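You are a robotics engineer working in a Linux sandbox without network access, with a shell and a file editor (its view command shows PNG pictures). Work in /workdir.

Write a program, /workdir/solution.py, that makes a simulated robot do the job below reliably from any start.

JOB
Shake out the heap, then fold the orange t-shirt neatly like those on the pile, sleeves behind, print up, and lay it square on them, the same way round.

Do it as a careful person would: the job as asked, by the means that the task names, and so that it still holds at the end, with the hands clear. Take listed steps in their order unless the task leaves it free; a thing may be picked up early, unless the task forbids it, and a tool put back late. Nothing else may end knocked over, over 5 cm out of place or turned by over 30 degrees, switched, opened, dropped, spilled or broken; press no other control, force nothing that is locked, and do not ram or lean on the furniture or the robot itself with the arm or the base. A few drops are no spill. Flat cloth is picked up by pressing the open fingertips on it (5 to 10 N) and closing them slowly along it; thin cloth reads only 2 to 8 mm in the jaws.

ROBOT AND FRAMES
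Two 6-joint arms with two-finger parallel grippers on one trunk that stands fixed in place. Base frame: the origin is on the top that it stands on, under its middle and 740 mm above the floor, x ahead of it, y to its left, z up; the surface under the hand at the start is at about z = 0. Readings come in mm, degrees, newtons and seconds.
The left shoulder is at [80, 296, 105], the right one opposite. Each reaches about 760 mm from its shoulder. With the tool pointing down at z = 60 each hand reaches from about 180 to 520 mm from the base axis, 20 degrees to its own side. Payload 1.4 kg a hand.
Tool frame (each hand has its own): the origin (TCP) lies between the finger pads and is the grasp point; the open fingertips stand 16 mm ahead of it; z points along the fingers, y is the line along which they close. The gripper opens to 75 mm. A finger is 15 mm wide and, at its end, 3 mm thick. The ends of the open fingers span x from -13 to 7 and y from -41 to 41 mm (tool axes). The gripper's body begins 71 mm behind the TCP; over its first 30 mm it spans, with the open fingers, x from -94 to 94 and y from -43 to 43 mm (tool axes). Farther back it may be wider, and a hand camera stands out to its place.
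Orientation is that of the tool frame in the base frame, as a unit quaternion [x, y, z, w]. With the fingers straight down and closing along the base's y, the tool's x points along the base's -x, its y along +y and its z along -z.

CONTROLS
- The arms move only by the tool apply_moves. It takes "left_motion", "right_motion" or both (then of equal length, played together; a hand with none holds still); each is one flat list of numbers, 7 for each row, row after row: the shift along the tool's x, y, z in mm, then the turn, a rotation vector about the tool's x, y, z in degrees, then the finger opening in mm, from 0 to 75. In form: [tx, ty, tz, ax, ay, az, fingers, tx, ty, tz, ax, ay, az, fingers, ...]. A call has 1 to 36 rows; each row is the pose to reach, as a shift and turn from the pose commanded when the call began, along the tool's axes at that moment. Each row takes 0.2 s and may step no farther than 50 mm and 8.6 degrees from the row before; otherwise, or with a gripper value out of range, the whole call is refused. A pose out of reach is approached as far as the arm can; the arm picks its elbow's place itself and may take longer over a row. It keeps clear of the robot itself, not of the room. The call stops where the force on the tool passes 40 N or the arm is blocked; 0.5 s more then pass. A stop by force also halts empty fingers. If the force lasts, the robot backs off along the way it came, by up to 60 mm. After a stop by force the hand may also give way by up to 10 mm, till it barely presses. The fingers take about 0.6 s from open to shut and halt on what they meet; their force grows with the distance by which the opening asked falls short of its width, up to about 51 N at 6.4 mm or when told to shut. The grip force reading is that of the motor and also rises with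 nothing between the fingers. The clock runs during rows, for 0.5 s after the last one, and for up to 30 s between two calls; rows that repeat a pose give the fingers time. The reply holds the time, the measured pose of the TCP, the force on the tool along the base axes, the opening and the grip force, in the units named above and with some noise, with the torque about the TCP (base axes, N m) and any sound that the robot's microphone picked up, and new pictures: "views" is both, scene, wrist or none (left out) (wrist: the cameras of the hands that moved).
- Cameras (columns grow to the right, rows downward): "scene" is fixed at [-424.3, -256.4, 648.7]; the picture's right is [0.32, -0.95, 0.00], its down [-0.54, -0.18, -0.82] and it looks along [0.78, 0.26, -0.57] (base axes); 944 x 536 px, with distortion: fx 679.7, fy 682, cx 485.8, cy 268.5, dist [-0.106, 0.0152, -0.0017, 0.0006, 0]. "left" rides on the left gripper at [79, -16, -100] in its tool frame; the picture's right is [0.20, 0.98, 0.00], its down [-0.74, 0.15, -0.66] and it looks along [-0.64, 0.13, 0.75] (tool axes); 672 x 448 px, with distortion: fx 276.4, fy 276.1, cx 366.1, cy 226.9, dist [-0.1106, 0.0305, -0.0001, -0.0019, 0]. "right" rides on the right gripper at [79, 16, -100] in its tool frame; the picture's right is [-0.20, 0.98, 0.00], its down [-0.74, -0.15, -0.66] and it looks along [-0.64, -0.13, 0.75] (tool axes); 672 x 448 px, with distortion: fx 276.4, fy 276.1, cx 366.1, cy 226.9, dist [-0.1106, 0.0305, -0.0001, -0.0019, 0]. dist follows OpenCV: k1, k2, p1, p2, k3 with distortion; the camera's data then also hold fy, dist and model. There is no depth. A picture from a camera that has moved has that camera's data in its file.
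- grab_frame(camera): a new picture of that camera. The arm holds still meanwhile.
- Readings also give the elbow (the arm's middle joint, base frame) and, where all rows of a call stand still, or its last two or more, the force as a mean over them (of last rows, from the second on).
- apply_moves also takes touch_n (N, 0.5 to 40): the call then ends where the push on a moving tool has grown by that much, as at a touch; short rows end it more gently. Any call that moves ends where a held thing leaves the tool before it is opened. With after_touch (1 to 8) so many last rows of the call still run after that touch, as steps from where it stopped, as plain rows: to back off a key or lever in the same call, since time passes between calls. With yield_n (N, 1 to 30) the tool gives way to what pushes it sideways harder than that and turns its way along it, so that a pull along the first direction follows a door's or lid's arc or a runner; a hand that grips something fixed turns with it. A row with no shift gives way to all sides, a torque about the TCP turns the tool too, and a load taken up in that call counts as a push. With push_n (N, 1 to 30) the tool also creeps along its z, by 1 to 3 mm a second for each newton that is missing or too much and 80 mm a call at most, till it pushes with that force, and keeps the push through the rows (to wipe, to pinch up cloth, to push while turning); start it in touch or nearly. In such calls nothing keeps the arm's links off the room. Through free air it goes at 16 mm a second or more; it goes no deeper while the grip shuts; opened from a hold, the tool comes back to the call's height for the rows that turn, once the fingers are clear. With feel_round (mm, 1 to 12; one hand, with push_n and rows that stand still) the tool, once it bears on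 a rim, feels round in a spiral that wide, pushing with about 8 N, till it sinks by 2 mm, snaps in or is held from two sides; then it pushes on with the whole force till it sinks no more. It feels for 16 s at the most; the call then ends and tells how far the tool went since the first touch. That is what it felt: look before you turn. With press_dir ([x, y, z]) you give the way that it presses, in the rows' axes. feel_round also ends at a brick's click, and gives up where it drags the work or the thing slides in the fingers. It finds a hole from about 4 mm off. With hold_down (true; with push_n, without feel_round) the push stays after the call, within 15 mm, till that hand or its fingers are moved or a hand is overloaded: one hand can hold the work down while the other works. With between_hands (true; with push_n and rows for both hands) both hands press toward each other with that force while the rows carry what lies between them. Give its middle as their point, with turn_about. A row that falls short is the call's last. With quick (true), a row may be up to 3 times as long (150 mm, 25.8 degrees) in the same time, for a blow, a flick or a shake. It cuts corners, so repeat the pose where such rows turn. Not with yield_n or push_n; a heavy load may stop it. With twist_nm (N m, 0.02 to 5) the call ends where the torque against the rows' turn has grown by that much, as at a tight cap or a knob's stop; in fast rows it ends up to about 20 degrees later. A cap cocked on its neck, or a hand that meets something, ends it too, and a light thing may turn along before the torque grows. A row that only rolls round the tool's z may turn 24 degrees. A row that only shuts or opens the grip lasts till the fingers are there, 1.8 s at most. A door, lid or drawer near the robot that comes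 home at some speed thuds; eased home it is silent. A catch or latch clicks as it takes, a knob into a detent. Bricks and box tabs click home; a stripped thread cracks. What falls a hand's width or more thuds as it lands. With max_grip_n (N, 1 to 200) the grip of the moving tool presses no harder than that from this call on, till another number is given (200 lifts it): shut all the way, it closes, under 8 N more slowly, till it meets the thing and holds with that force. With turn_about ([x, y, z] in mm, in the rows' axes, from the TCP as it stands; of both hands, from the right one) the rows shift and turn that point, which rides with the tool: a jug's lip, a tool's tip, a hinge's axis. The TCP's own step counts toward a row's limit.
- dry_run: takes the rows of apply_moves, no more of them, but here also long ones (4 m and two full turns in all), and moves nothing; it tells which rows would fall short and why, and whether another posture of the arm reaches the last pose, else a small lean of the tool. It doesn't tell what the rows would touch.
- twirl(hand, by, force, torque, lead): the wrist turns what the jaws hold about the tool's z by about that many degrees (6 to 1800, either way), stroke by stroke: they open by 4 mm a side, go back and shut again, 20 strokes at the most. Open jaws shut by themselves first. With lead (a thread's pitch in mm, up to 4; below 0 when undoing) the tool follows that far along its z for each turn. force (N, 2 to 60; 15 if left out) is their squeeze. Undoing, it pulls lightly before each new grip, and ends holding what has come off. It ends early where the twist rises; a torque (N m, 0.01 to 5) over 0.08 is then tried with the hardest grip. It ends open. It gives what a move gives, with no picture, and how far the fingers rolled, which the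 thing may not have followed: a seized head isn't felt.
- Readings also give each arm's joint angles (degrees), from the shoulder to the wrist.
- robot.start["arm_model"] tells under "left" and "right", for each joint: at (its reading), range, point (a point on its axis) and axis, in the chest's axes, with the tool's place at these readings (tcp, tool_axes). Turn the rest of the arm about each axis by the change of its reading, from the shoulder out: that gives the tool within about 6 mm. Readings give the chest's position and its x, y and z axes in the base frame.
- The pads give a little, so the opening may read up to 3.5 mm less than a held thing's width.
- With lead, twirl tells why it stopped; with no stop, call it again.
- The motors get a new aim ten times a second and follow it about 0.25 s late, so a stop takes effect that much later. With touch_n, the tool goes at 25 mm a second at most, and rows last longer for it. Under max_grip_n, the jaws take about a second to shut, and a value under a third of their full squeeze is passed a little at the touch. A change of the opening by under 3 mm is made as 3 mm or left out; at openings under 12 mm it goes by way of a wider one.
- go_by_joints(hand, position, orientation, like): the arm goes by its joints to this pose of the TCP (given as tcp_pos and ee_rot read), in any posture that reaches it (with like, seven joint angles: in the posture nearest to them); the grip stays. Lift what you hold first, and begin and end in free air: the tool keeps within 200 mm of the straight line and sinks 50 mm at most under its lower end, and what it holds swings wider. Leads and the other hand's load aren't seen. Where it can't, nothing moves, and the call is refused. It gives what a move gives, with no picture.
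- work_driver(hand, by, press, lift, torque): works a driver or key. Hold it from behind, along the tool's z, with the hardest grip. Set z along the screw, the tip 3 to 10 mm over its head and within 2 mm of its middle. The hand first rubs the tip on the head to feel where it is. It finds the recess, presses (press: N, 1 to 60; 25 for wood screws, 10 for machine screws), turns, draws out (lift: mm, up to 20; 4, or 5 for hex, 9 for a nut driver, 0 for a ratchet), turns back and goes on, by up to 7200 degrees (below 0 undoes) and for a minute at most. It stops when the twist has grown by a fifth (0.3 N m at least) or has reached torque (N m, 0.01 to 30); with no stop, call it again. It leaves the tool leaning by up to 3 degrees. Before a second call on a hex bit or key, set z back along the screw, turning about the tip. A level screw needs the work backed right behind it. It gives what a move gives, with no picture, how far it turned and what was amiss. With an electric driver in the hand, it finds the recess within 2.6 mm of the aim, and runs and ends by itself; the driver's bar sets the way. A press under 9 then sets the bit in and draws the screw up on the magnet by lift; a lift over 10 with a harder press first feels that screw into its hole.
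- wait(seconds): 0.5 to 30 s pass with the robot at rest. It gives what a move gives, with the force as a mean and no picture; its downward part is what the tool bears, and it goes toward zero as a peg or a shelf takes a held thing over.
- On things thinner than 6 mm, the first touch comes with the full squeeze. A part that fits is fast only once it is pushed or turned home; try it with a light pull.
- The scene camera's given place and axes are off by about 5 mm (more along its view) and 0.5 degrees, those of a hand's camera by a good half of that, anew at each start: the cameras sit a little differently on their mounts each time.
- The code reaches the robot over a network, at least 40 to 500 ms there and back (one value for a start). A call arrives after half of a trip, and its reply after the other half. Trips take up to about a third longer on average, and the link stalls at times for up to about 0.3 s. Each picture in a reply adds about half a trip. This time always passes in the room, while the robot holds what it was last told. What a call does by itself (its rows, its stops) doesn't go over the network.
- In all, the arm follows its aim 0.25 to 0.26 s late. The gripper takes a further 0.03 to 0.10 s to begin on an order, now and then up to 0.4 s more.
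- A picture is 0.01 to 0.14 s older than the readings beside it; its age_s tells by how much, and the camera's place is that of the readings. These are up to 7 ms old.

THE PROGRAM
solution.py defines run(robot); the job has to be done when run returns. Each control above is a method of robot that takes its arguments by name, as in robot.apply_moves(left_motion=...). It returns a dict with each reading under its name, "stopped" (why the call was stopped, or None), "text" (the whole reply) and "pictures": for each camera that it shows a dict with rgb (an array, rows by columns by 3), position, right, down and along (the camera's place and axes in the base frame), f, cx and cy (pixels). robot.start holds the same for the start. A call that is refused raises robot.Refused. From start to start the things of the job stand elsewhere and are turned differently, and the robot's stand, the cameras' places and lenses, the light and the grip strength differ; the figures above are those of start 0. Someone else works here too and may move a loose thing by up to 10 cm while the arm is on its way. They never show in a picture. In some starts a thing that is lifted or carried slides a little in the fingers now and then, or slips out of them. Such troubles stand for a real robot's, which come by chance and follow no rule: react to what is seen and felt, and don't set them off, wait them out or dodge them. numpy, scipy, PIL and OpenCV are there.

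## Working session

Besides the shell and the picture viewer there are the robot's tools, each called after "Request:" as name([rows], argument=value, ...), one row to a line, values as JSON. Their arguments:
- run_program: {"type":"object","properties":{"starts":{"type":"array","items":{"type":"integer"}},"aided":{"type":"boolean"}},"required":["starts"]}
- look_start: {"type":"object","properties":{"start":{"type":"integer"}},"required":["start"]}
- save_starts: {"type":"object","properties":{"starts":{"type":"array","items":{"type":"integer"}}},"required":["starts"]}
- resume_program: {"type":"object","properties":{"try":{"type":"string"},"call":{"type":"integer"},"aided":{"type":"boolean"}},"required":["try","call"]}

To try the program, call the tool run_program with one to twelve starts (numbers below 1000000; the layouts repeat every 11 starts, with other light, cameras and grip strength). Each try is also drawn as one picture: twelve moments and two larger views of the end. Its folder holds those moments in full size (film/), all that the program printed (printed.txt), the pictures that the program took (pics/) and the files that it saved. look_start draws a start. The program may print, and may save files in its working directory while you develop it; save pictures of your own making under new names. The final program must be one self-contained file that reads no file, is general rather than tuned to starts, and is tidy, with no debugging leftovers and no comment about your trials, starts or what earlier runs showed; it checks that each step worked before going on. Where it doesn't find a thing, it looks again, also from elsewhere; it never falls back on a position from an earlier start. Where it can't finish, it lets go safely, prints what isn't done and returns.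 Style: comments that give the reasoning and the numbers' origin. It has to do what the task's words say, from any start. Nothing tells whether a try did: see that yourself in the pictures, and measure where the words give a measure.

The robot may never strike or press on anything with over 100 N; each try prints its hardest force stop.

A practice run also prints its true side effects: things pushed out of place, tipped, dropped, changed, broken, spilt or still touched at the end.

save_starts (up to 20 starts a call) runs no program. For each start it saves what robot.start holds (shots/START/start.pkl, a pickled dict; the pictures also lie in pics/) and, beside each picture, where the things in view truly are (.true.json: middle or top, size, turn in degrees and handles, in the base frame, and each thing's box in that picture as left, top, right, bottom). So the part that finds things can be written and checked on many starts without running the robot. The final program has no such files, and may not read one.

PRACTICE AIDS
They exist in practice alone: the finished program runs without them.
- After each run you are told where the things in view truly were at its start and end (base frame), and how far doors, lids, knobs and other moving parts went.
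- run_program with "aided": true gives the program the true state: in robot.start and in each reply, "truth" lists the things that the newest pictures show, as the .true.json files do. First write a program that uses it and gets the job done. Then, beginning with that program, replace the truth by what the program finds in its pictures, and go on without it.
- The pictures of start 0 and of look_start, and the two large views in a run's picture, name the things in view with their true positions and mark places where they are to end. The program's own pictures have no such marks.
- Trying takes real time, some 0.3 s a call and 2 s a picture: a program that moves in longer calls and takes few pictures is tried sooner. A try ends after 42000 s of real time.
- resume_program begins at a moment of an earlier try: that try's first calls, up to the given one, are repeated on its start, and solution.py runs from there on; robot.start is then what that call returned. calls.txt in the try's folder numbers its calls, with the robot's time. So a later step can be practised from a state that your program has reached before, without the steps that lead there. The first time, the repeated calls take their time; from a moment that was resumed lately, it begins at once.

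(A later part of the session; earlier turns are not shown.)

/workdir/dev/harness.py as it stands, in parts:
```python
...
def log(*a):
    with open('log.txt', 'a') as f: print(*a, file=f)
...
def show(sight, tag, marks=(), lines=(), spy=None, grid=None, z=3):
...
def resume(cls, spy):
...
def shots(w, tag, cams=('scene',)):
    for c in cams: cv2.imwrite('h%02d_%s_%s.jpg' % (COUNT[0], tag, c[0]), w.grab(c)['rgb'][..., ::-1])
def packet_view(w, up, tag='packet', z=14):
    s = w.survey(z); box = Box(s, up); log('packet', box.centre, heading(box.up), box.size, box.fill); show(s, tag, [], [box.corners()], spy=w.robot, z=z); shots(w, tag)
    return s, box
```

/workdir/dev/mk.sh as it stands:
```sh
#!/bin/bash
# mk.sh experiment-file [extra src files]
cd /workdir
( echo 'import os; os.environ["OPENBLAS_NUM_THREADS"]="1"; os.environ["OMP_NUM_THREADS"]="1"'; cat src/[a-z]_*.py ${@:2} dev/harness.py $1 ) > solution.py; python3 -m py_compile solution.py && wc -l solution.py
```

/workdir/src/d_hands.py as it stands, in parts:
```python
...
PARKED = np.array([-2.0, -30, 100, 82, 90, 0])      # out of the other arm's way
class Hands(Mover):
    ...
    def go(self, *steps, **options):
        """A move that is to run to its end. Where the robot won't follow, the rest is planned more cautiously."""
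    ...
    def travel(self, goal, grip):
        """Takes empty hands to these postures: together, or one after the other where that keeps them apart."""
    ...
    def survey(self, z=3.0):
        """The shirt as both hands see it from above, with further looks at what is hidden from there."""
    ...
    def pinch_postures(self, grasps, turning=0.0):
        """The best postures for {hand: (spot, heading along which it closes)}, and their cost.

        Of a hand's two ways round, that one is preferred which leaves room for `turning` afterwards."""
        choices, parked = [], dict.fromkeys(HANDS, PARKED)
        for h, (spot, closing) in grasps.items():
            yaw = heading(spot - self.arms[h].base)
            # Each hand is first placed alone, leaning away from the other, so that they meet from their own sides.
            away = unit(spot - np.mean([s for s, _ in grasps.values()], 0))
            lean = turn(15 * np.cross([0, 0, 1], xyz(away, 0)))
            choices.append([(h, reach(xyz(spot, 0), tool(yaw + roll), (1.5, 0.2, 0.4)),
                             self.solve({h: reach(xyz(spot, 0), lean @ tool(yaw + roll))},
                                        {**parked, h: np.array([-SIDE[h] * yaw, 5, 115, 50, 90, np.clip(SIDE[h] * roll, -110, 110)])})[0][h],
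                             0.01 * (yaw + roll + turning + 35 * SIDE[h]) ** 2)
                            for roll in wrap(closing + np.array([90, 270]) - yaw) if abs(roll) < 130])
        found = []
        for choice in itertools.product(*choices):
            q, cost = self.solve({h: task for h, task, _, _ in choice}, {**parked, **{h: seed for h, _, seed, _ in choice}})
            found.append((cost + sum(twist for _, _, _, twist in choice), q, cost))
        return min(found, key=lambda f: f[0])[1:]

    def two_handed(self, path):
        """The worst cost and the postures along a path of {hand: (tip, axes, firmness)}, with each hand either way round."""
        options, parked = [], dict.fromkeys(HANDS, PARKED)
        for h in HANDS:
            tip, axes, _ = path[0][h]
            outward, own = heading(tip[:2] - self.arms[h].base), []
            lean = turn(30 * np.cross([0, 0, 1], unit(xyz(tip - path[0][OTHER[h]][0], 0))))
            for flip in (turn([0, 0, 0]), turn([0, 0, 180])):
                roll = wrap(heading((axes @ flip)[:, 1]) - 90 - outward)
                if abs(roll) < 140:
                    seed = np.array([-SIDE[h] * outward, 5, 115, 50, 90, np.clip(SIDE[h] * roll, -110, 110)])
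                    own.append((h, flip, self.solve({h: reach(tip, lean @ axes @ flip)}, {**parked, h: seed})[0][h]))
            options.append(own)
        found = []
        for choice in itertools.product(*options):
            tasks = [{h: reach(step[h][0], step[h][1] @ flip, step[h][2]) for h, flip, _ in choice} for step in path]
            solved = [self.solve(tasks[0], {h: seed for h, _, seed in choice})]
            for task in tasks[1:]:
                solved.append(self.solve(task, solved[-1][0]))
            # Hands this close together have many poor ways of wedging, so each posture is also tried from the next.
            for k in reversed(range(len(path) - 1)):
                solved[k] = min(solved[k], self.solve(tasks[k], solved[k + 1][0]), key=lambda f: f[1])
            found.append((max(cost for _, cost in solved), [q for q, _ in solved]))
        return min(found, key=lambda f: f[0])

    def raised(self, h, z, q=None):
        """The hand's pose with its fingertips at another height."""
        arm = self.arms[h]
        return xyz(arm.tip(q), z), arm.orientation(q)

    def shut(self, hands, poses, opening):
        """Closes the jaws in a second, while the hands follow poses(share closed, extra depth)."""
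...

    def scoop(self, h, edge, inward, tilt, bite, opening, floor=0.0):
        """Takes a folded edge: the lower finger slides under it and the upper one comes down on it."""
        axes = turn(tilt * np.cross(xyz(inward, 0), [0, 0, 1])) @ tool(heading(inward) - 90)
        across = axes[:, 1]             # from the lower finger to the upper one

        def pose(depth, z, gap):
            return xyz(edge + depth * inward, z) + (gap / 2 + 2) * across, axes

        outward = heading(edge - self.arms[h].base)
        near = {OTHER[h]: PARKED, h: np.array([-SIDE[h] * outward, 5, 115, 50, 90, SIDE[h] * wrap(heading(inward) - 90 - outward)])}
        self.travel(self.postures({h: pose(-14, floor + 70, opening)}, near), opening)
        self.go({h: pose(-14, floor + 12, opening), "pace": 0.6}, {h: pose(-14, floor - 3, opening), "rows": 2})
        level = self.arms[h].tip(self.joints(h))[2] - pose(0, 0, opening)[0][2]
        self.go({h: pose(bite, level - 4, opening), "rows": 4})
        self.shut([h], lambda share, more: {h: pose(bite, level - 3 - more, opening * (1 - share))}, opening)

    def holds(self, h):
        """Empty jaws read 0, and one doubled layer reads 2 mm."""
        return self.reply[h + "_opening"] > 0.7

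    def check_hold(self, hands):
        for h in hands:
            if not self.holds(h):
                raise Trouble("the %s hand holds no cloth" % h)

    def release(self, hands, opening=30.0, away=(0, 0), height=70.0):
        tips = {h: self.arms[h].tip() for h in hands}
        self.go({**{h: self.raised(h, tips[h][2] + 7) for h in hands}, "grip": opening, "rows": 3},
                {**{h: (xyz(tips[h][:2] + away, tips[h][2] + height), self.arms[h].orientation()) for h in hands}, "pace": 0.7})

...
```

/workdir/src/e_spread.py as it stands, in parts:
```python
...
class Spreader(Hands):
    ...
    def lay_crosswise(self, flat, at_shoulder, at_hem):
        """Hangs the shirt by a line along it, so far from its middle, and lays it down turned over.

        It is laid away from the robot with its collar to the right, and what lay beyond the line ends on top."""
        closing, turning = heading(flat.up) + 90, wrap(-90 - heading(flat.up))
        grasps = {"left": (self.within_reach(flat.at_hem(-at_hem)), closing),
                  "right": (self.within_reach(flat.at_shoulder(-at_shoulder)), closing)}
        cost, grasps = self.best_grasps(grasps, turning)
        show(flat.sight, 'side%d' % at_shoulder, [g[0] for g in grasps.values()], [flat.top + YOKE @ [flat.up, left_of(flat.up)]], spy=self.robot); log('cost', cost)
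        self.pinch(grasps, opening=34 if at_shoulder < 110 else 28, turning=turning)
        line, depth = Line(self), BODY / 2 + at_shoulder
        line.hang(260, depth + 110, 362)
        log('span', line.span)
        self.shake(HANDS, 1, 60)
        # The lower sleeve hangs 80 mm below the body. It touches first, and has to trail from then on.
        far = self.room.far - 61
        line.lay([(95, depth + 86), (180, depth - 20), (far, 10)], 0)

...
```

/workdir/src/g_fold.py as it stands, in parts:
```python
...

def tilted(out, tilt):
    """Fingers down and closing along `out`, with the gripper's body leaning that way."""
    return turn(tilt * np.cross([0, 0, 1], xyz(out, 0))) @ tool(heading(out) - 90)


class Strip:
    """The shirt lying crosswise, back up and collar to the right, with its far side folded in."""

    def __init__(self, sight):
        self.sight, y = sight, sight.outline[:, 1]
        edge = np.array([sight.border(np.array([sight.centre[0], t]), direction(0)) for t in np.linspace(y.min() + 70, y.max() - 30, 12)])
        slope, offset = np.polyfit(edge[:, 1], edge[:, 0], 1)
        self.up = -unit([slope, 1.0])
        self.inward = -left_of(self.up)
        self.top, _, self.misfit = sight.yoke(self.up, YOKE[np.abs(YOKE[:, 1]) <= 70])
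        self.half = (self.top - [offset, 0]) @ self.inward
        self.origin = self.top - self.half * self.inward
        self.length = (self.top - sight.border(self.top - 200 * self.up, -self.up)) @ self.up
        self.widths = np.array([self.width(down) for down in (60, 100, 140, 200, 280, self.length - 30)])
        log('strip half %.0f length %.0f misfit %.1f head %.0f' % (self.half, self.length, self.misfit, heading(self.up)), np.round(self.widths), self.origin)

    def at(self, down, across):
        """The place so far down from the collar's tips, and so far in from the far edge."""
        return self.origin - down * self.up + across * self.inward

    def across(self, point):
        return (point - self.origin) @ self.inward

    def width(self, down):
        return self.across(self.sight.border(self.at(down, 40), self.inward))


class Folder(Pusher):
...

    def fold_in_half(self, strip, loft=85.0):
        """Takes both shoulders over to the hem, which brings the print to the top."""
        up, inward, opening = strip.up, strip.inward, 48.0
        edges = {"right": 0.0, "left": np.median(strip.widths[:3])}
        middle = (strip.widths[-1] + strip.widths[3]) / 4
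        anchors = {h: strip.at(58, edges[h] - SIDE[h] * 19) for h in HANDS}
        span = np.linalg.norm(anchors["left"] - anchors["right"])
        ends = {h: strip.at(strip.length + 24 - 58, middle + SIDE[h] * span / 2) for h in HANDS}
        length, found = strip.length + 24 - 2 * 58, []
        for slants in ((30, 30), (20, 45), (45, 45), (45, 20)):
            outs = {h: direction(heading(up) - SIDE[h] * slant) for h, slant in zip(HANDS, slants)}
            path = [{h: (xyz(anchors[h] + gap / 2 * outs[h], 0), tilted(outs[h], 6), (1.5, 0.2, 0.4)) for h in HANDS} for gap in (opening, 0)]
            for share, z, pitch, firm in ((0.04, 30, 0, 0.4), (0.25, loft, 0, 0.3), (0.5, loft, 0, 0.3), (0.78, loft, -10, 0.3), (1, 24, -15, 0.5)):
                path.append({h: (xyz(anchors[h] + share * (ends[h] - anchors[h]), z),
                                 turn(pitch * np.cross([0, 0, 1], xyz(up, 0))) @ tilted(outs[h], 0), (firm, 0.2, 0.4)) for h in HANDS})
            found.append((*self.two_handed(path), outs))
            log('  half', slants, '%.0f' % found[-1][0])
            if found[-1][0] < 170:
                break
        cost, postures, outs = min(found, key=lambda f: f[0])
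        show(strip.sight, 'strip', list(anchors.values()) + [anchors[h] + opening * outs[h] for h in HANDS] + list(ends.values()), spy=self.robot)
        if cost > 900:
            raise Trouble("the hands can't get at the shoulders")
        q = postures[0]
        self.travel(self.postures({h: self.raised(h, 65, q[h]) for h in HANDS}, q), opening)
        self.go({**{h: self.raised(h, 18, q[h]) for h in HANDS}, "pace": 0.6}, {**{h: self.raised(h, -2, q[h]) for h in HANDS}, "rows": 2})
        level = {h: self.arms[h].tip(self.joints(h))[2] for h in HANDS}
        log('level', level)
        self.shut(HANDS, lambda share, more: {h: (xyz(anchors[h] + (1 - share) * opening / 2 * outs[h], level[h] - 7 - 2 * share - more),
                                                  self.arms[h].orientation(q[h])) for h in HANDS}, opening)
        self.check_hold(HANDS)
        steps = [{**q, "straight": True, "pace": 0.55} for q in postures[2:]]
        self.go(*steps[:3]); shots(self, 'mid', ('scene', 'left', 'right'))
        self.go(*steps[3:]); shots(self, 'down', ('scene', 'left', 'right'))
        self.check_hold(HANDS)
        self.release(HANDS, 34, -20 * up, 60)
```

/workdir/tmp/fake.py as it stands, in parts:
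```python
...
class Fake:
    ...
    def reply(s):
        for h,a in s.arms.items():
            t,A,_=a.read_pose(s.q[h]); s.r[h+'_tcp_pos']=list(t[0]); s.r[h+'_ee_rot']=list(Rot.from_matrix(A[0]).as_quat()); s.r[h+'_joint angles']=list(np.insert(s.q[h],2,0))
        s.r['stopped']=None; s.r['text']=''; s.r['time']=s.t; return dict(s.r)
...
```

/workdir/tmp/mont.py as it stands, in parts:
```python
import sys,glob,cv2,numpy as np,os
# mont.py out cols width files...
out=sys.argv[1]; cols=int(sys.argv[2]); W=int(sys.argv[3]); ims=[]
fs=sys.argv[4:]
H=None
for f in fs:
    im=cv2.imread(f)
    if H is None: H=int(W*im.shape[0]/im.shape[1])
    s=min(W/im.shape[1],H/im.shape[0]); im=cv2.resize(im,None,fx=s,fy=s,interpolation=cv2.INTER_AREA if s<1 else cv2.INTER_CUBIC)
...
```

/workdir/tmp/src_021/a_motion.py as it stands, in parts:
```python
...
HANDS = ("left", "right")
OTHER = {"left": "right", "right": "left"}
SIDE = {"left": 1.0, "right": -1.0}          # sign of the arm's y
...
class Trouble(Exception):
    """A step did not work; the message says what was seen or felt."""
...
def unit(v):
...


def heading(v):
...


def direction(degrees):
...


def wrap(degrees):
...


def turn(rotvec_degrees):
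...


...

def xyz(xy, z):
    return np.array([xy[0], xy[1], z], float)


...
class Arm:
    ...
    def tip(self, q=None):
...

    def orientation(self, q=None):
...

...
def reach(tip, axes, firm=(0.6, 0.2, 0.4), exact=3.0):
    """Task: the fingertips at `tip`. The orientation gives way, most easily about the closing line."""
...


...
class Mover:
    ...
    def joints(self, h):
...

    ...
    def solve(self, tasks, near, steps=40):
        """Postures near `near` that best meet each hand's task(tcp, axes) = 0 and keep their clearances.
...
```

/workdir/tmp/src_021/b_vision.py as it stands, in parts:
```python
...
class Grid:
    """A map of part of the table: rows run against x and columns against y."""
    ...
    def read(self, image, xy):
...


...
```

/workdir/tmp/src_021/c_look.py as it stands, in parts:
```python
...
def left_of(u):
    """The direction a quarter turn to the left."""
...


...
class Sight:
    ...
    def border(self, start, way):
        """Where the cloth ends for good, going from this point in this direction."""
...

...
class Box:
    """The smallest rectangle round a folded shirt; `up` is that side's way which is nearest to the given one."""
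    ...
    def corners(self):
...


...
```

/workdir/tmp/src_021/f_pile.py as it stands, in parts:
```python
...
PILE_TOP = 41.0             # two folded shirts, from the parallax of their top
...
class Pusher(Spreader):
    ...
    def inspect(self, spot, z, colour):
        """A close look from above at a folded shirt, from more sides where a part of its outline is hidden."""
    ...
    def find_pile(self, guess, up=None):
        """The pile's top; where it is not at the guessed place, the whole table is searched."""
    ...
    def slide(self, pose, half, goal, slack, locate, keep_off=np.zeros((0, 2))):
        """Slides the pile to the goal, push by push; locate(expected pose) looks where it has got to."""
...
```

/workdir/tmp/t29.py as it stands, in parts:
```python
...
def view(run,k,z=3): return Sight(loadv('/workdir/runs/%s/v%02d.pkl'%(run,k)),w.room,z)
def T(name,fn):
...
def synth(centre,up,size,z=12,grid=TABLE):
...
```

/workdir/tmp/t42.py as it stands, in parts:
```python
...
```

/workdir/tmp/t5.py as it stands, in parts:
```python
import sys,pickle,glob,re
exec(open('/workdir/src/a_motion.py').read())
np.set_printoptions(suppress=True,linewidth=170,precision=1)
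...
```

View /workdir/tmp/m.jpg

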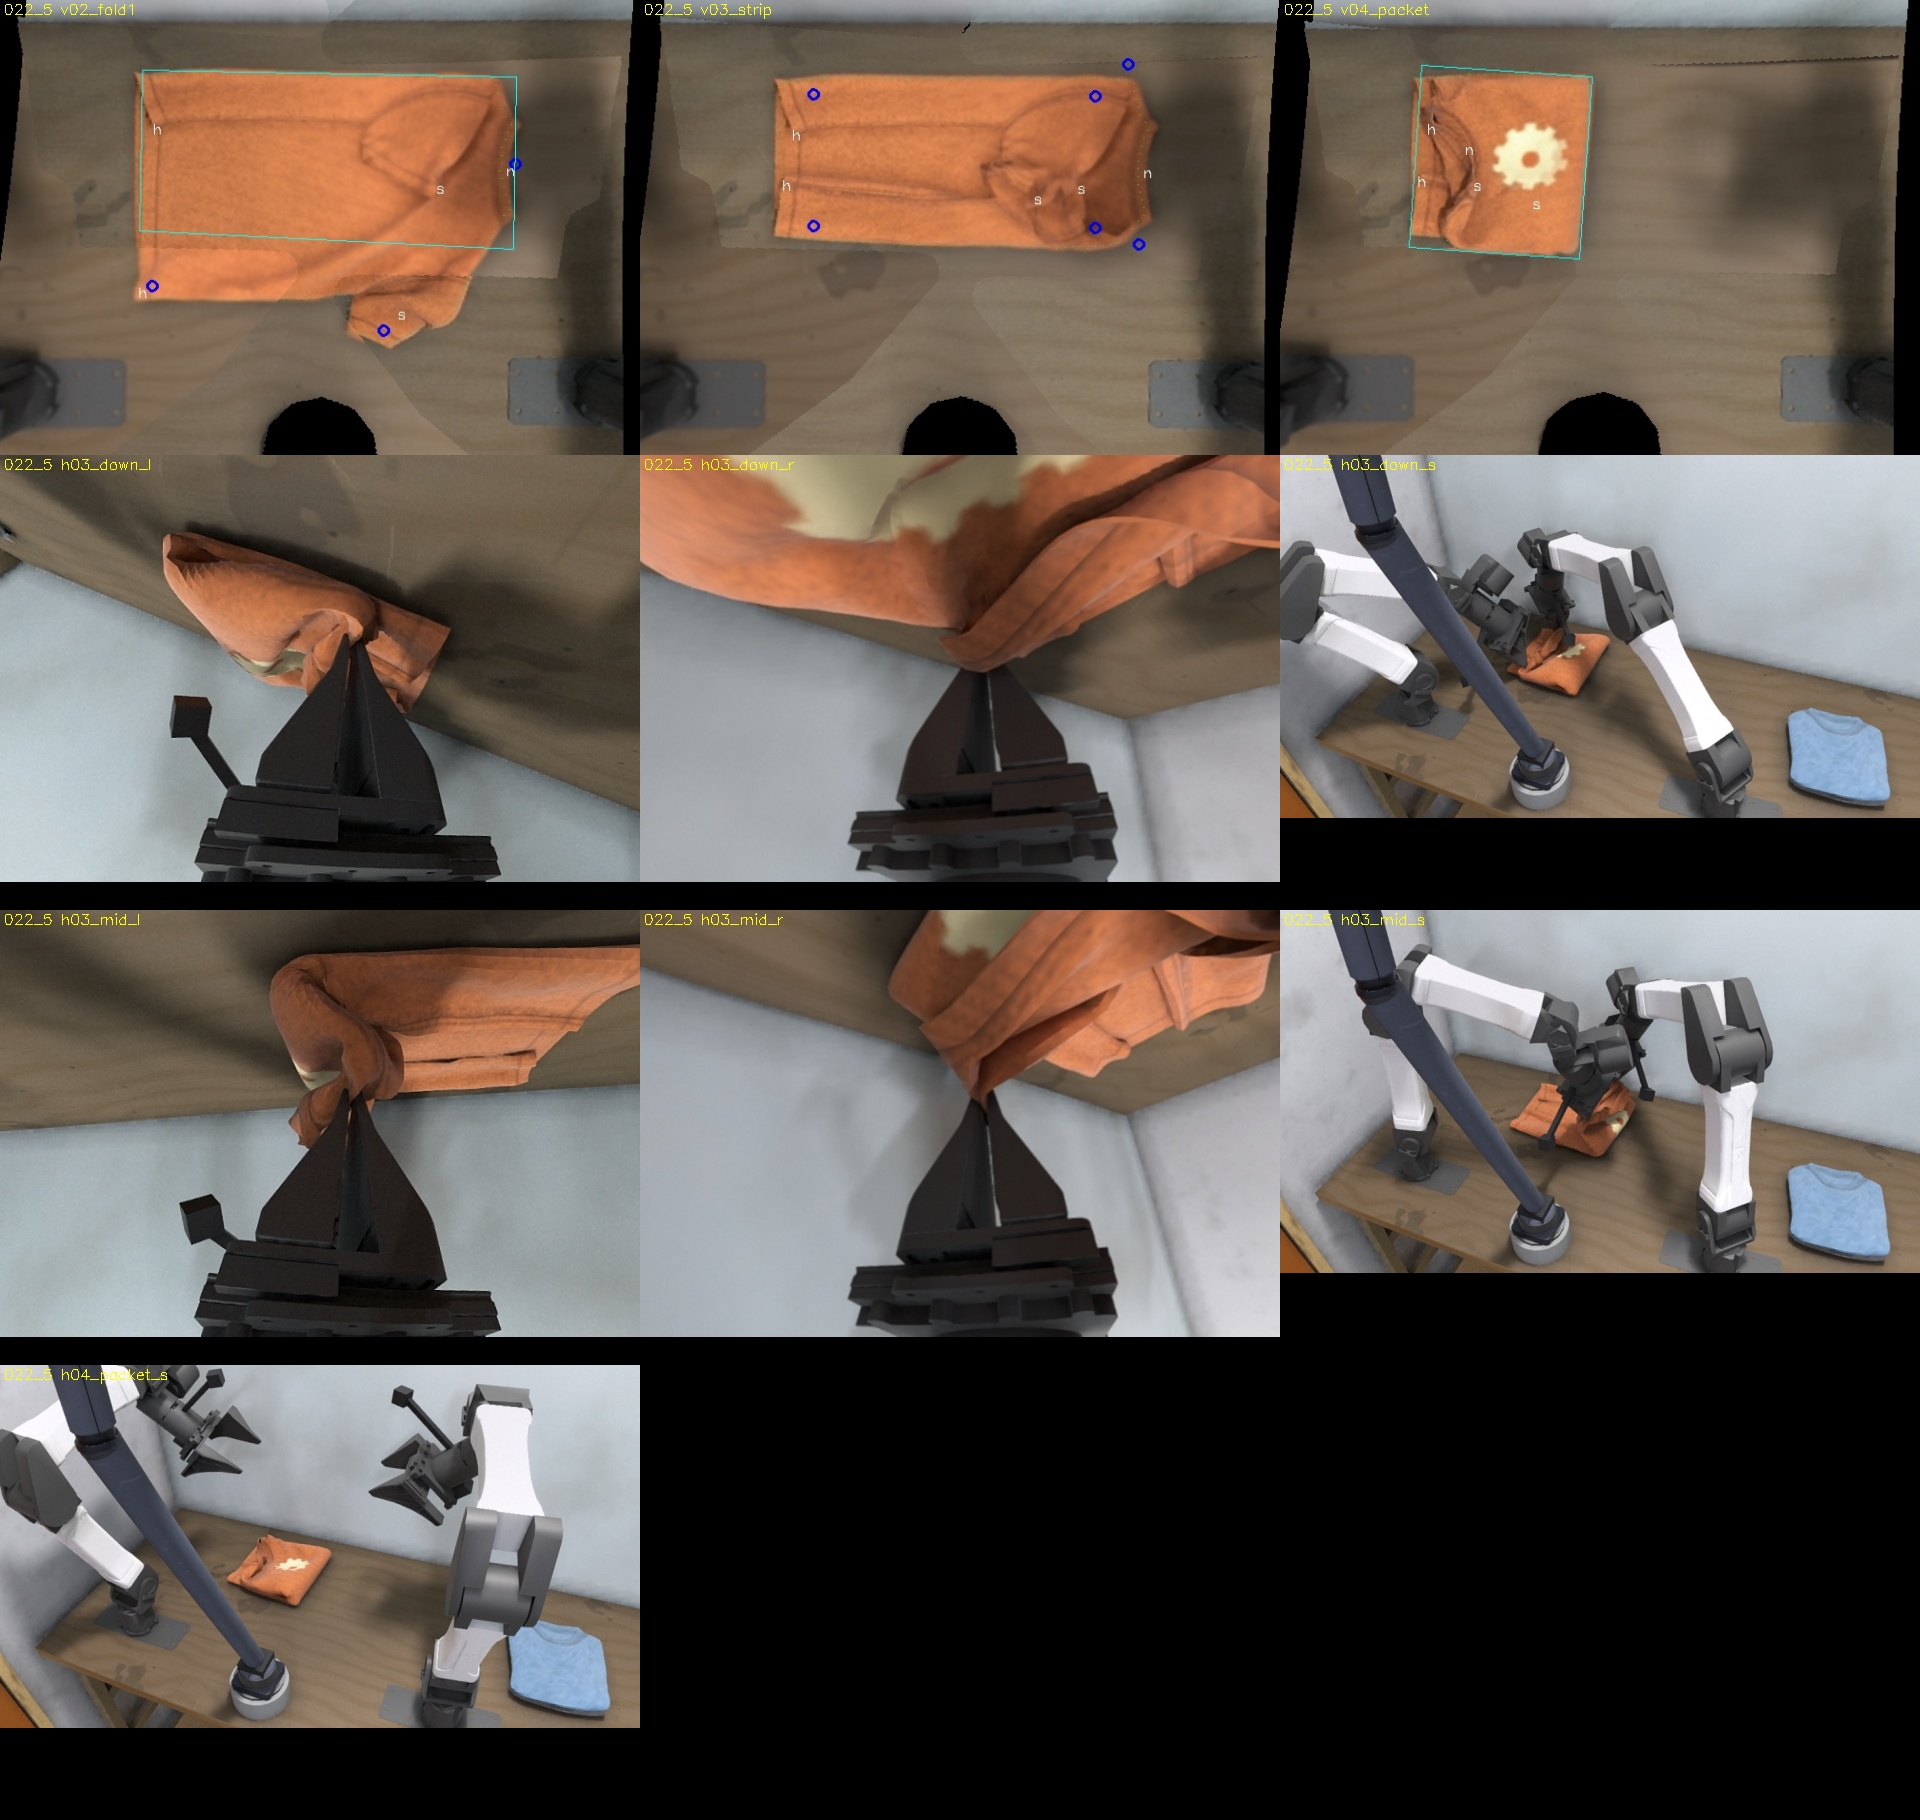

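```bash
cd /workdir; python3 - <<'EOF'
p='src/g_fold.py'; s=open(p).read()
s=s.replace("def fold_in_half(self, strip, loft=85.0):","def fold_in_half(self, strip, loft=85.0, down=44.0, inset=15.0, opening=38.0, brush=30.0):")
s=s.replace("up, inward, opening = strip.up, strip.inward, 48.0","up = strip.up")
s=s.replace("strip.at(58, edges[h] - SIDE[h] * 19)","strip.at(down, edges[h] - SIDE[h] * inset)").replace("strip.length + 24 - 58, middle","strip.length + 24 - down, middle")
s=s.replace("length, found = strip.length + 24 - 2 * 58, []","found = []")
s=s.replace("((30, 30), (20, 45), (45, 45), (45, 20))","((15, 15), (15, 35), (30, 30), (20, 45), (45, 45), (45, 20))")
s=s.replace("        self.release(HANDS, 34, -20 * up, 60)\n","""        poses = {h: (self.arms[h].tip(), self.arms[h].orientation()) for h in HANDS}
        self.go(*[{**{h: (tip + xyz(-ahead * up, rise), axes) for h, (tip, axes) in poses.items()}, "grip": 24.0, "rows": 3}
                  for ahead, rise in ((0, 5), (brush, 10), (brush + 5, 70))])
""")
open(p,'w').write(s)
EOF
cat > dev/e16.py <<'EOF'
def experiment(spy):
    w = resume(Folder, spy)
    w.fold_in_half(Strip(w.survey(10)))
    packet_view(w, direction(90))
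EOF
dev/mk.sh dev/e16.py; cd tmp;  cat > t44.py <<'EOF'
from t42 import *
t=time.time(); T('half',lambda: w.fold_in_half(Strip(view('022_start5',3,10)))); print(time.time()-t)
EOF
python3 t44.py; grep -v '^#' log.txt; sed -n 25,32p ../runs/022_start5/calls.txt; head -5 ../runs/022_start5/calls.txt
```

```text
1498 solution.py
-- half
  crowd left row 0 of 14 9 idx 9 [299. 236. 109.]
  crowd right row 0 of 14 10 idx 9 [ 298. -237.  113.]
  crowd left row 18 of 22 9 idx 95 [ 250. -129.   79.]
  crowd right row 18 of 22 9 idx 94 [ 373. -175.   84.]
  crowd left row 20 of 22 16 idx 95 [ 237. -162.   67.]
  crowd right row 20 of 22 16 idx 93 [ 380. -171.   73.]
   time 16 [array([233., 200.,  94.]), array([377., 200.,  94.])]
2.89845609664917
strip half 93 length 383 misfit 3.3 head -90 [174. 176. 172. 172. 170. 166.] [ 389.5 -198.4]
  half (15, 15) 197
  half (15, 35) 129
level {'left': np.float64(-2.034279074934563), 'right': np.float64(-2.1519313116122802)}
25 60.0 s apply_moves
26 62.5 s apply_moves
27 65.6 s apply_moves
28 68.1 s apply_moves
29 69.1 s apply_moves
30 74.5 s apply_moves
31 76.3 s apply_moves
32 81.8 s apply_moves
1 0.9 s go_by_joints
2 1.9 s go_by_joints
3 5.6 s apply_moves
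4 5.9 s grab_frame
5 6.3 s grab_frame
```

```bash
cd /workdir; grep -n "15[3-6]\.[0-9] s" runs/022_start5/calls.txt
```

```text
60:60 153.5 s apply_moves
61:61 154.8 s wait
62:62 155.0 s grab_frame
63:63 155.4 s grab_frame
```

Request:
resume_program(try="022_start5", call=61, aided=true)

```text
start 5: the program ran to its end; ended at 192 s after 23 calls; force stops 0; side effects: none; picture: runs/023_start5/film.png
truly, at the start (base frame, mm): small orange t-shirt middle [169.0, -89.0, 22.0], its own corners (two of the hem, then the upper outer ends) [[147.0, -4.0, 2.0], [89.0, -75.0, 10.0], [89.0, -159.0, 15.0], [268.0, -50.0, 1.0]], the middle of its top edge [128.0, -191.0, 7.0], 24% lying open; folded blue t-shirt middle [220.0, -482.0, 30.0], turned -88.0 degrees; folded grey t-shirt middle [227.0, -488.0, 10.0], turned -90.0 degrees
truly, at the end (base frame, mm): small orange t-shirt middle [304.0, 95.0, 15.0], its own corners (two of the hem, then the upper outer ends) [[276.0, 193.0, 10.0], [333.0, 185.0, 9.0], [280.0, 116.0, 15.0], [271.0, 58.0, 29.0]], the middle of its top edge [307.0, 182.0, 6.0], 28% lying open
```

```bash
cd /workdir; grep -v truth runs/023_start5/log.txt | cut -c1-170; python3 tmp/mont.py tmp/m.jpg 3 640 runs/023_start5/v02*.jpg runs/023_start5/h*.jpg
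```

```text
#1 go_by 0 rows t=155.7 wall=434 
#2 go_by 0 rows t=156.7 wall=436 
#3 apply 1 rows t=157.7 wall=438  | l [260. 128. 316.] F[ 1. -1.  2.] o73.0 g0 | r [ 261. -128.  316.] F[1. 0. 2.] o75.0 g0
#4 wait 0 rows t=158.9 wall=440 
strip half 94 length 380 misfit 3.0 head -90 [173. 173. 172. 172. 170. 166.] [ 388.7 -197.7]
  half (15, 15) 196
  half (15, 35) 112
  view 1 strip call 6 area 63304 unseen 0
#7 apply 19 rows t=167.4 wall=461  | l [ 220. -163.   76.] F[-0.  1. -0.] o39.0 g0 | r [ 374. -177.   78.] F[ 0. -0. -0.] o38.2 g0
#8 apply 5 rows t=169.5 wall=477  | l [ 222. -166.   22.] F[-0. -1.  4.] o39.0 g0 | r [ 377. -176.   21.] F[-2. -2.  4.] o38.2 g0
level {'left': np.float64(10.83739468175712), 'right': np.float64(8.049210328209451)}
#9 apply 8 rows t=172.0 wall=524  | l [ 226. -153.   21.] F[-0. -4.  3.] o2.2 g17 | r [ 376. -159.   23.] F[-0. -1.  3.] o4.0 g16
#10 apply 11 rows t=175.2 wall=577  | l [226.  11.  95.] F[ 0. -2.  0.] o2.0 g16 | r [364.  -0. 100.] F[-1. -1. -2.] o4.0 g17
#14 apply 11 rows t=179.5 wall=646  | l [226. 169.  37.] F[ 0. -1.  2.] o2.0 g16 | r [367. 160.  43.] F[-2. -3.  1.] o3.8 g16
#18 apply 9 rows t=183.7 wall=691  | l [223. 203. 102.] F[-0. -0. -0.] o24.5 g0 | r [365. 193. 107.] F[ 2.  4. -0.] o23.8 g0
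#19 apply 21 rows t=188.9 wall=698  | l [260. 128. 314.] F[-0. -1. -1.] o74.8 g0 | r [ 262. -127.  316.] F[0. 0. 2.] o74.8 g0
#20 wait 0 rows t=190.2 wall=700 
packet [310. 107.] 90.0 [184.6 182.6] 0.9565615446693817
  view 2 packet call 22 area 32248 unseen 0
```

View /workdir/tmp/m.jpg

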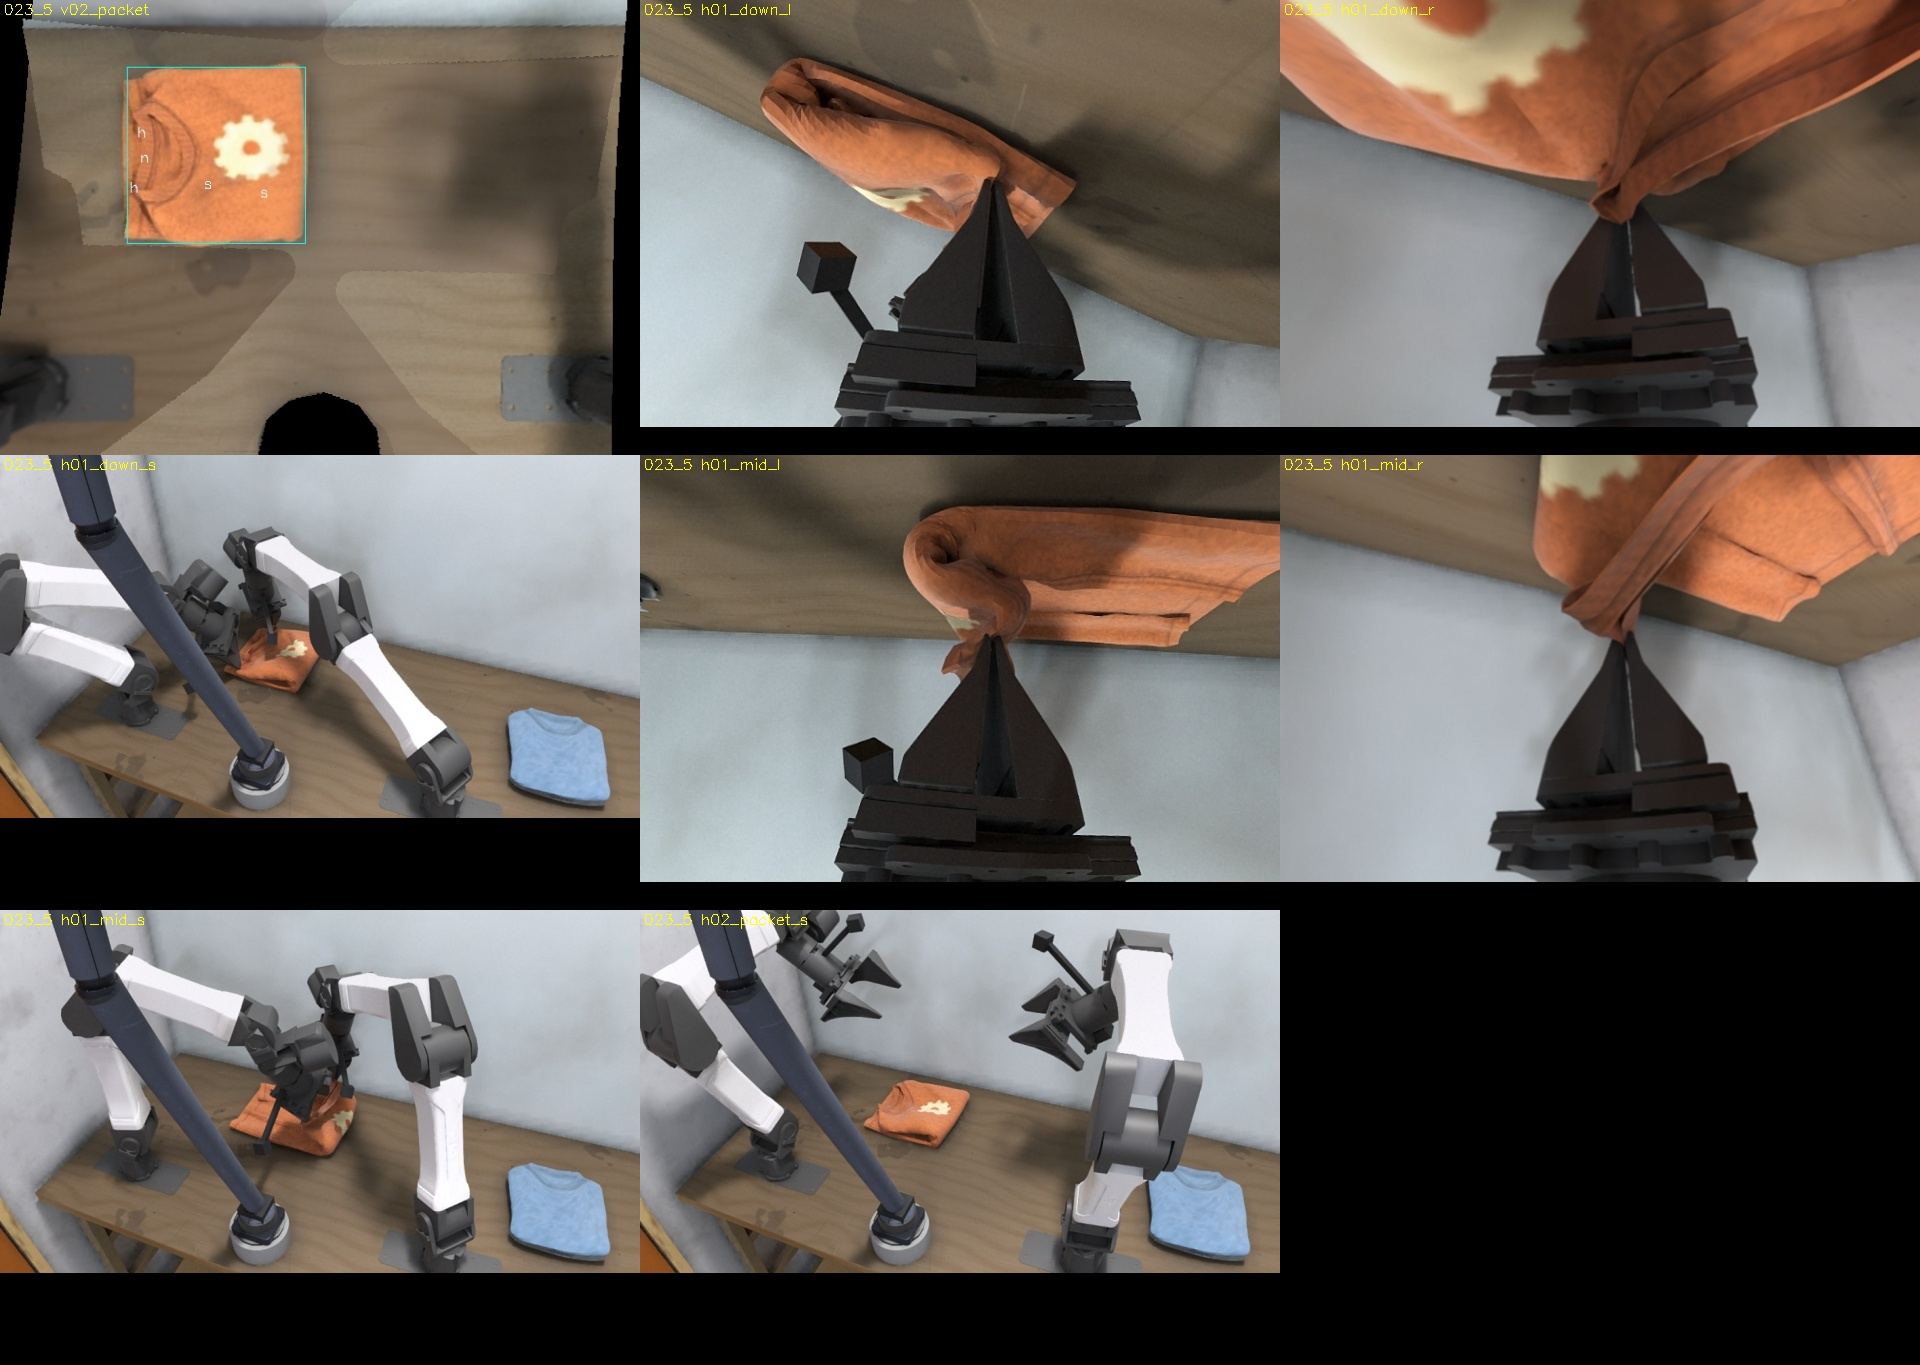

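```bash
cd /workdir; python3 - <<'EOF'
p='src/d_hands.py'; s=open(p).read()
old=s[s.index("    def two_handed("):s.index("    def raised(")]
new='''    def plan(self, path):
        """The worst cost and the postures along a path of {hand: (tip, axes, firmness)}, with each hand either way round."""
        options, parked = [], dict.fromkeys(HANDS, PARKED)
        for h, (tip, axes, _) in path[0].items():
            outward, own = heading(tip[:2] - self.arms[h].base), []
            # Each hand is first placed alone, leaning away from the other, so that they meet from their own sides.
            away = unit(xyz(tip - path[0].get(OTHER[h], path[0][h])[0], 0))
            lean = turn(30 * np.cross([0, 0, 1], away))
            for flip in (turn([0, 0, 0]), turn([0, 0, 180])):
                roll = wrap(heading((axes @ flip)[:, 1]) - 90 - outward)
                if abs(roll) < 140:
                    seed = np.array([-SIDE[h] * outward, 5, 115, 50, 90, np.clip(SIDE[h] * roll, -110, 110)])
                    own.append((h, flip, self.solve({h: reach(tip, lean @ axes @ flip)}, {**parked, h: seed})[0][h]))
            options.append(own)
        found = []
        for choice in itertools.product(*options):
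            tasks = [{h: reach(step[h][0], step[h][1] @ flip, step[h][2]) for h, flip, _ in choice} for step in path]
            solved = [self.solve(tasks[0], {**parked, **{h: seed for h, _, seed in choice}})]
            for task in tasks[1:]:
                solved.append(self.solve(task, solved[-1][0]))
            # Hands this close together have many poor ways of wedging, so each posture is also tried from the next.
            for k in reversed(range(len(path) - 1)):
                solved[k] = min(solved[k], self.solve(tasks[k], solved[k + 1][0]), key=lambda f: f[1])
            found.append((max(cost for _, cost in solved), [q for q, _ in solved], [round(cost) for _, cost in solved]))
        log('  plan', min(found, key=lambda f: f[0])[2])
        return min(found, key=lambda f: f[0])[:2]

    def approach(self, hands, q, z, grip):
        """Brings the empty hands to the height z over these postures; two hands come in from farther apart."""
        above = self.postures({h: self.raised(h, z, q[h]) for h in hands}, q)
        tips = {h: self.arms[h].tip(above[h]) for h in hands}
        apart = {h: 45 * unit(tips[h] - tips.get(OTHER[h], tips[h])) + [0, 0, 25] for h in hands}
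        self.travel(self.postures({h: (tips[h] + apart[h], self.arms[h].orientation(above[h])) for h in hands}, above), grip)
        self.go({**{h: above[h] for h in hands}, "straight": True})

    def follow(self, hands, postures, pace):
        self.go(*[{**{h: q[h] for h in hands}, "straight": True} for q in postures], pace=pace)

'''
s=s.replace(old,new)
old=s[s.index("    def scoop("):s.index("    def holds(")]
new='''    def scoop(self, edges, onward, tilt=40.0, bite=18.0, opening=62.0, floor=0.0):
        """Takes folded edges {hand: (spot, way in)}: the lower finger slides under and the upper one comes down.

        Returns the postures for `onward`, the path that is to follow."""
        def pose(h, axes, depth, z, gap):
            across = axes[:, 1] * np.sign(axes[2, 1])             # from the lower finger to the upper one
            return xyz(edges[h][0] + depth * edges[h][1], z) + (gap / 2 + 2) * across, axes

        cost, postures = self.plan([{h: (*pose(h, tilted(-inward, tilt), depth, floor, gap), (1.0, 0.5, 0.6)) for h, (_, inward) in edges.items()}
                                    for depth, gap in ((-14, opening), (bite, 0))] + onward)
        if cost > 900:
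            raise Trouble("the hands can't get at the folded shirt")
        hands, axes = list(edges), {h: self.arms[h].orientation(postures[0][h]) for h in edges}

        def poses(depth, z, gap):
            return {h: pose(h, axes[h], depth, z[h] if isinstance(z, dict) else z, gap) for h in hands}

        self.approach(hands, postures[0], floor + 85, opening)
        self.go({**poses(-14, floor + 12, opening), "pace": 0.6}, {**poses(-14, floor - 3, opening), "rows": 2})
        level = {h: self.arms[h].tip(self.joints(h))[2] - pose(h, axes[h], 0, 0, opening)[0][2] for h in hands}
        log('level', level)
        self.go({**poses(bite - 6, {h: level[h] - 4 for h in hands}, opening), "rows": 4})
        self.shut(hands, lambda share, more: poses(bite - 6 * (1 - share), {h: level[h] - 3 - more for h in hands}, opening * (1 - share)), opening)
        return postures[2:]

    def withdraw(self, hands, opening=26.0):
        """Lets go of a scooped edge: the fingers come out along themselves, and only then rise."""
        poses = {h: (self.arms[h].tip(), self.arms[h].orientation()) for h in hands}
        self.go(*[{**{h: (tip - back * xyz(unit(axes[:2, 2]), 0) + [0, 0, rise], axes) for h, (tip, axes) in poses.items()},
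                   "grip": opening, "rows": 3} for back, rise in ((0, 7), (38, 16), (48, 90))])

'''
s=s.replace(old,new); open(p,'w').write(s)
p='src/g_fold.py'; s=open(p).read()
t=s[s.index("def tilted("):s.index("class Strip")]
s=s.replace(t,""); 
a=open('src/a_motion.py').read().replace("def xyz(xy, z):", t+"def xyz(xy, z):"); open('src/a_motion.py','w').write(a)
s=s.replace("self.two_handed(path)","self.plan(path)").replace("strip.length + 24 - down","strip.length + 52 - down")
s=s.replace("        self.travel(self.postures({h: self.raised(h, 65, q[h]) for h in HANDS}, q), opening)\n","        self.approach(HANDS, q, 60, opening)\n")
s+='''
    def swing_round(self, sight, packet, goal):
        """Tows the packet by the middle of its fold to the goal; it swings round behind the hand like a trailer."""
        h, up = "right", packet.up
        edge = sight.border(packet.centre, -up)
        hitch, course, path = edge + 16 * up, heading(up), []
        # A square that is dragged by its edge pivots about a point 140 mm behind the grip.
        for step in np.tile((goal - hitch) / 6, (6, 1)):
            axle = hitch + 140 * direction(course)
            hitch = hitch + step
            course += wrap(heading(axle - hitch) - course)
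            path.append({h: (xyz(hitch, 14), tilted(-direction(course), 40), (0.4, 0.4, 0.6))})
        show(sight, 'tow', [edge, goal], [packet.corners()], spy=self.robot, z=14); log('course', course)
        postures = self.scoop({h: (edge, up)}, path, bite=16, opening=58)
        self.check_hold([h])
        self.follow([h], postures, 0.45)
        self.check_hold([h])
        self.withdraw([h])

    def carry(self, sight, packet, pile, floor=0.0, down=62.0, pitch=40.0):
        """Lifts the packet by both sides just below the shoulders, and lays it on the pile with its fold first."""
        up, tilt, bite = packet.up, 40.0, 20.0
        middle = packet.centre + (packet.size[0] / 2 - down) * up
        edges = {h: (sight.border(middle, SIDE[h] * left_of(up)), -SIDE[h] * left_of(up)) for h in HANDS}
        span = np.linalg.norm(edges["left"][0] - edges["right"][0]) - 2 * bite
        start, hang = (edges["left"][0] + edges["right"][0]) / 2, packet.size[0] - down
        end = pile.centre + (packet.size[0] / 2 - down) * pile.up
        turning = wrap(heading(pile.up) - heading(up))

        def pose(centre, z, share_turned, share_pitched):
            way = direction(heading(up) + share_turned * turning)
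            nod = turn(share_pitched * pitch * np.cross(xyz(way, 0), [0, 0, 1]))
            return {h: (xyz(centre + SIDE[h] * span / 2 * left_of(way), z), nod @ tilted(SIDE[h] * left_of(way), tilt), (0.3, 0.3, 0.3))
                    for h in HANDS}

        high, lifted, over = PILE_TOP + hang + 30, start - 0.75 * hang * up, end - (hang + 5) * pile.up
        path = [pose(start - 0.08 * hang * up, floor + 0.3 * hang, 0, 0.3), pose(start - 0.35 * hang * up, floor + 0.7 * hang, 0, 0.7),
                pose(lifted, high, 0, 1), pose((lifted + over) / 2, high, 0.5, 1), pose(over, high, 1, 1),
                pose(over + 10 * pile.up, high - 35, 1, 1), pose(end - 0.38 * hang * pile.up, PILE_TOP + 0.65 * hang, 1, 0.6),
                pose(end - 0.1 * hang * pile.up, PILE_TOP + 0.3 * hang, 1, 0.25), pose(end, PILE_TOP + 8, 1, 0)]
        show(sight, 'carry', [e[0] for e in edges.values()], [packet.corners(), pile.corners()], spy=self.robot, z=14)
        postures = self.scoop(edges, path, tilt, bite, floor=floor); shots(self, 'grip', ('scene', 'left', 'right'))
        self.check_hold(HANDS)
        self.follow(HANDS, postures[:5] + postures[4:5] * 2, 0.5); shots(self, 'over', ('scene', 'left', 'right'))
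        self.check_hold(HANDS)
        self.follow(HANDS, postures[5:], 0.4); shots(self, 'down', ('scene', 'left', 'right'))
        self.withdraw(HANDS)
'''
open(p,'w').write(s)
EOF
cat >> dev/harness.py <<'EOF'
def pose_of(box): return np.r_[box.centre, heading(box.up)]
def on_pile(w, pile, tag='end'):
    s = w.inspect(pile.centre, 56, redness); box = Box(s, pile.up); x, y = pile.centre
    log('stack', box.size, '%.2f' % box.fill, 'off', (box.centre - pile.centre) @ np.array([pile.up, left_of(pile.up)]).T, 'turn %.0f' % wrap(heading(box.up) - heading(pile.up)), [(t['name'][7:11], t['centre'], t.get('yaw')) for t in w.reply.get('truth', [])])
    show(s, tag, [], [box.corners(), pile.corners()], spy=w.robot, grid=Grid((x - 200, x + 200), (y - 280, y + 280), 1.0), z=56); shots(w, tag)
    return s, box
EOF
cat > dev/e16.py <<'EOF'
def experiment(spy):
    w = resume(Folder, spy)
    w.fold_in_half(Strip(w.survey(10)))
    w.swing_round(*packet_view(w, direction(90)), np.array([170., 70]))
    s, packet = packet_view(w, direction(35))
    pile = [w.find_pile(np.array([200., -500]))]
    def locate(pose):
        pile[0] = w.find_pile(pose[:2], direction(pose[2])); return pose_of(pile[0])
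    w.slide(pose_of(pile[0]), np.array([100., 90]), np.array([285., -190, 5]), np.array([18., 30, 15]), locate, s.outline[::10])
    w.carry(s, packet, pile[0])
    on_pile(w, pile[0])
EOF
dev/mk.sh dev/e16.py; cd tmp;  cat > t44.py <<'EOF'
from t42 import *
t=time.time(); T('half',lambda: w.fold_in_half(Strip(view('022_start5',3,10)))); print(time.time()-t)
s=view('023_start5',2,14); T('tow',lambda: w.swing_round(s,Box(s,direction(90)),np.array([170.,70])))
p=Box(synth(np.array([285.,-190]),direction(5),(180,165)),direction(5))
s=synth(np.array([245.,115]),direction(38),(200,178)); T('carry',lambda: w.carry(s,Box(s,direction(38)),p))
EOF
python3 t44.py; grep -v '^#' log.txt
```

```text
1586 solution.py
-- half
  crowd left row 0 of 14 9 idx 9 [299. 236. 109.]
  crowd right row 0 of 14 10 idx 9 [ 298. -237.  113.]
   time 18 [array([233., 228.,  94.]), array([377., 228.,  94.])]
5.705024480819702
-- tow
   time 19 [array([242., 306., 228.]), array([131.,  42., 104.])]
-- carry
   time 25 [array([311., -71., 139.]), array([ 315., -299.,  139.])]
strip half 93 length 383 misfit 3.3 head -90 [174. 176. 172. 172. 170. 166.] [ 389.5 -198.4]
  plan [121, 129, 107, 100, 106, 105, 250]
  half (15, 15) 250
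  plan [100, 71, 68, 89, 76, 73, 178]
  half (15, 35) 178
  plan [87, 72, 76, 74, 73, 71, 330]
  half (30, 30) 330
  plan [119, 80, 62, 72, 82, 69, 211]
  half (20, 45) 211
  plan [113, 82, 73, 81, 74, 68, 165]
  half (45, 45) 165
level {'left': np.float64(-1.9998816830236503), 'right': np.float64(-2.2081026011946943)}
course 34.978484822981244
  plan [26, 22, 0, 0, 0, 0, 0, 0]
level {'right': np.float64(-3.364440160406925)}
  plan [212, 180, 18, 46, 201, 0, 58, 26, 0, 2, 27]
level {'left': np.float64(-2.9997531261050554), 'right': np.float64(-3.3985686976154597)}
```

```bash
cd /workdir; sed -i 's/if found\[-1\]\[0\] < 170:/if found[-1][0] < 200:/' src/g_fold.py; sed -i 's/(far, 10)\], 0)/(far, 10)], -28)/' src/e_spread.py; dev/mk.sh dev/e16.py
```

```text
1586 solution.py
```

Request:
resume_program(try="022_start5", call=61, aided=true)

```text
start 5: the program ran to its end; ended at 233 s after 45 calls; force stops 0; side effects: rag pile was pushed out of place; rag pile is still touched; picture: runs/024_start5/film.png
truly, at the start (base frame, mm): small orange t-shirt middle [169.0, -89.0, 22.0], its own corners (two of the hem, then the upper outer ends) [[147.0, -4.0, 2.0], [89.0, -75.0, 10.0], [89.0, -159.0, 15.0], [268.0, -50.0, 1.0]], the middle of its top edge [128.0, -191.0, 7.0], 24% lying open; folded blue t-shirt middle [220.0, -482.0, 30.0], turned -88.0 degrees; folded grey t-shirt middle [227.0, -488.0, 10.0], turned -90.0 degrees
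truly, at the end (base frame, mm): small orange t-shirt middle [218.0, 110.0, 14.0], its own corners (two of the hem, then the upper outer ends) [[267.0, 191.0, 10.0], [292.0, 139.0, 5.0], [225.0, 144.0, 15.0], [170.0, 116.0, 24.0]], the middle of its top edge [297.0, 176.0, 5.0], 28% lying open; folded blue t-shirt middle [284.0, -483.0, 30.0], turned -87.0 degrees; folded grey t-shirt middle [288.0, -489.0, 10.0], turned -89.0 degrees
NameError: name 'hanging' is not defined
```

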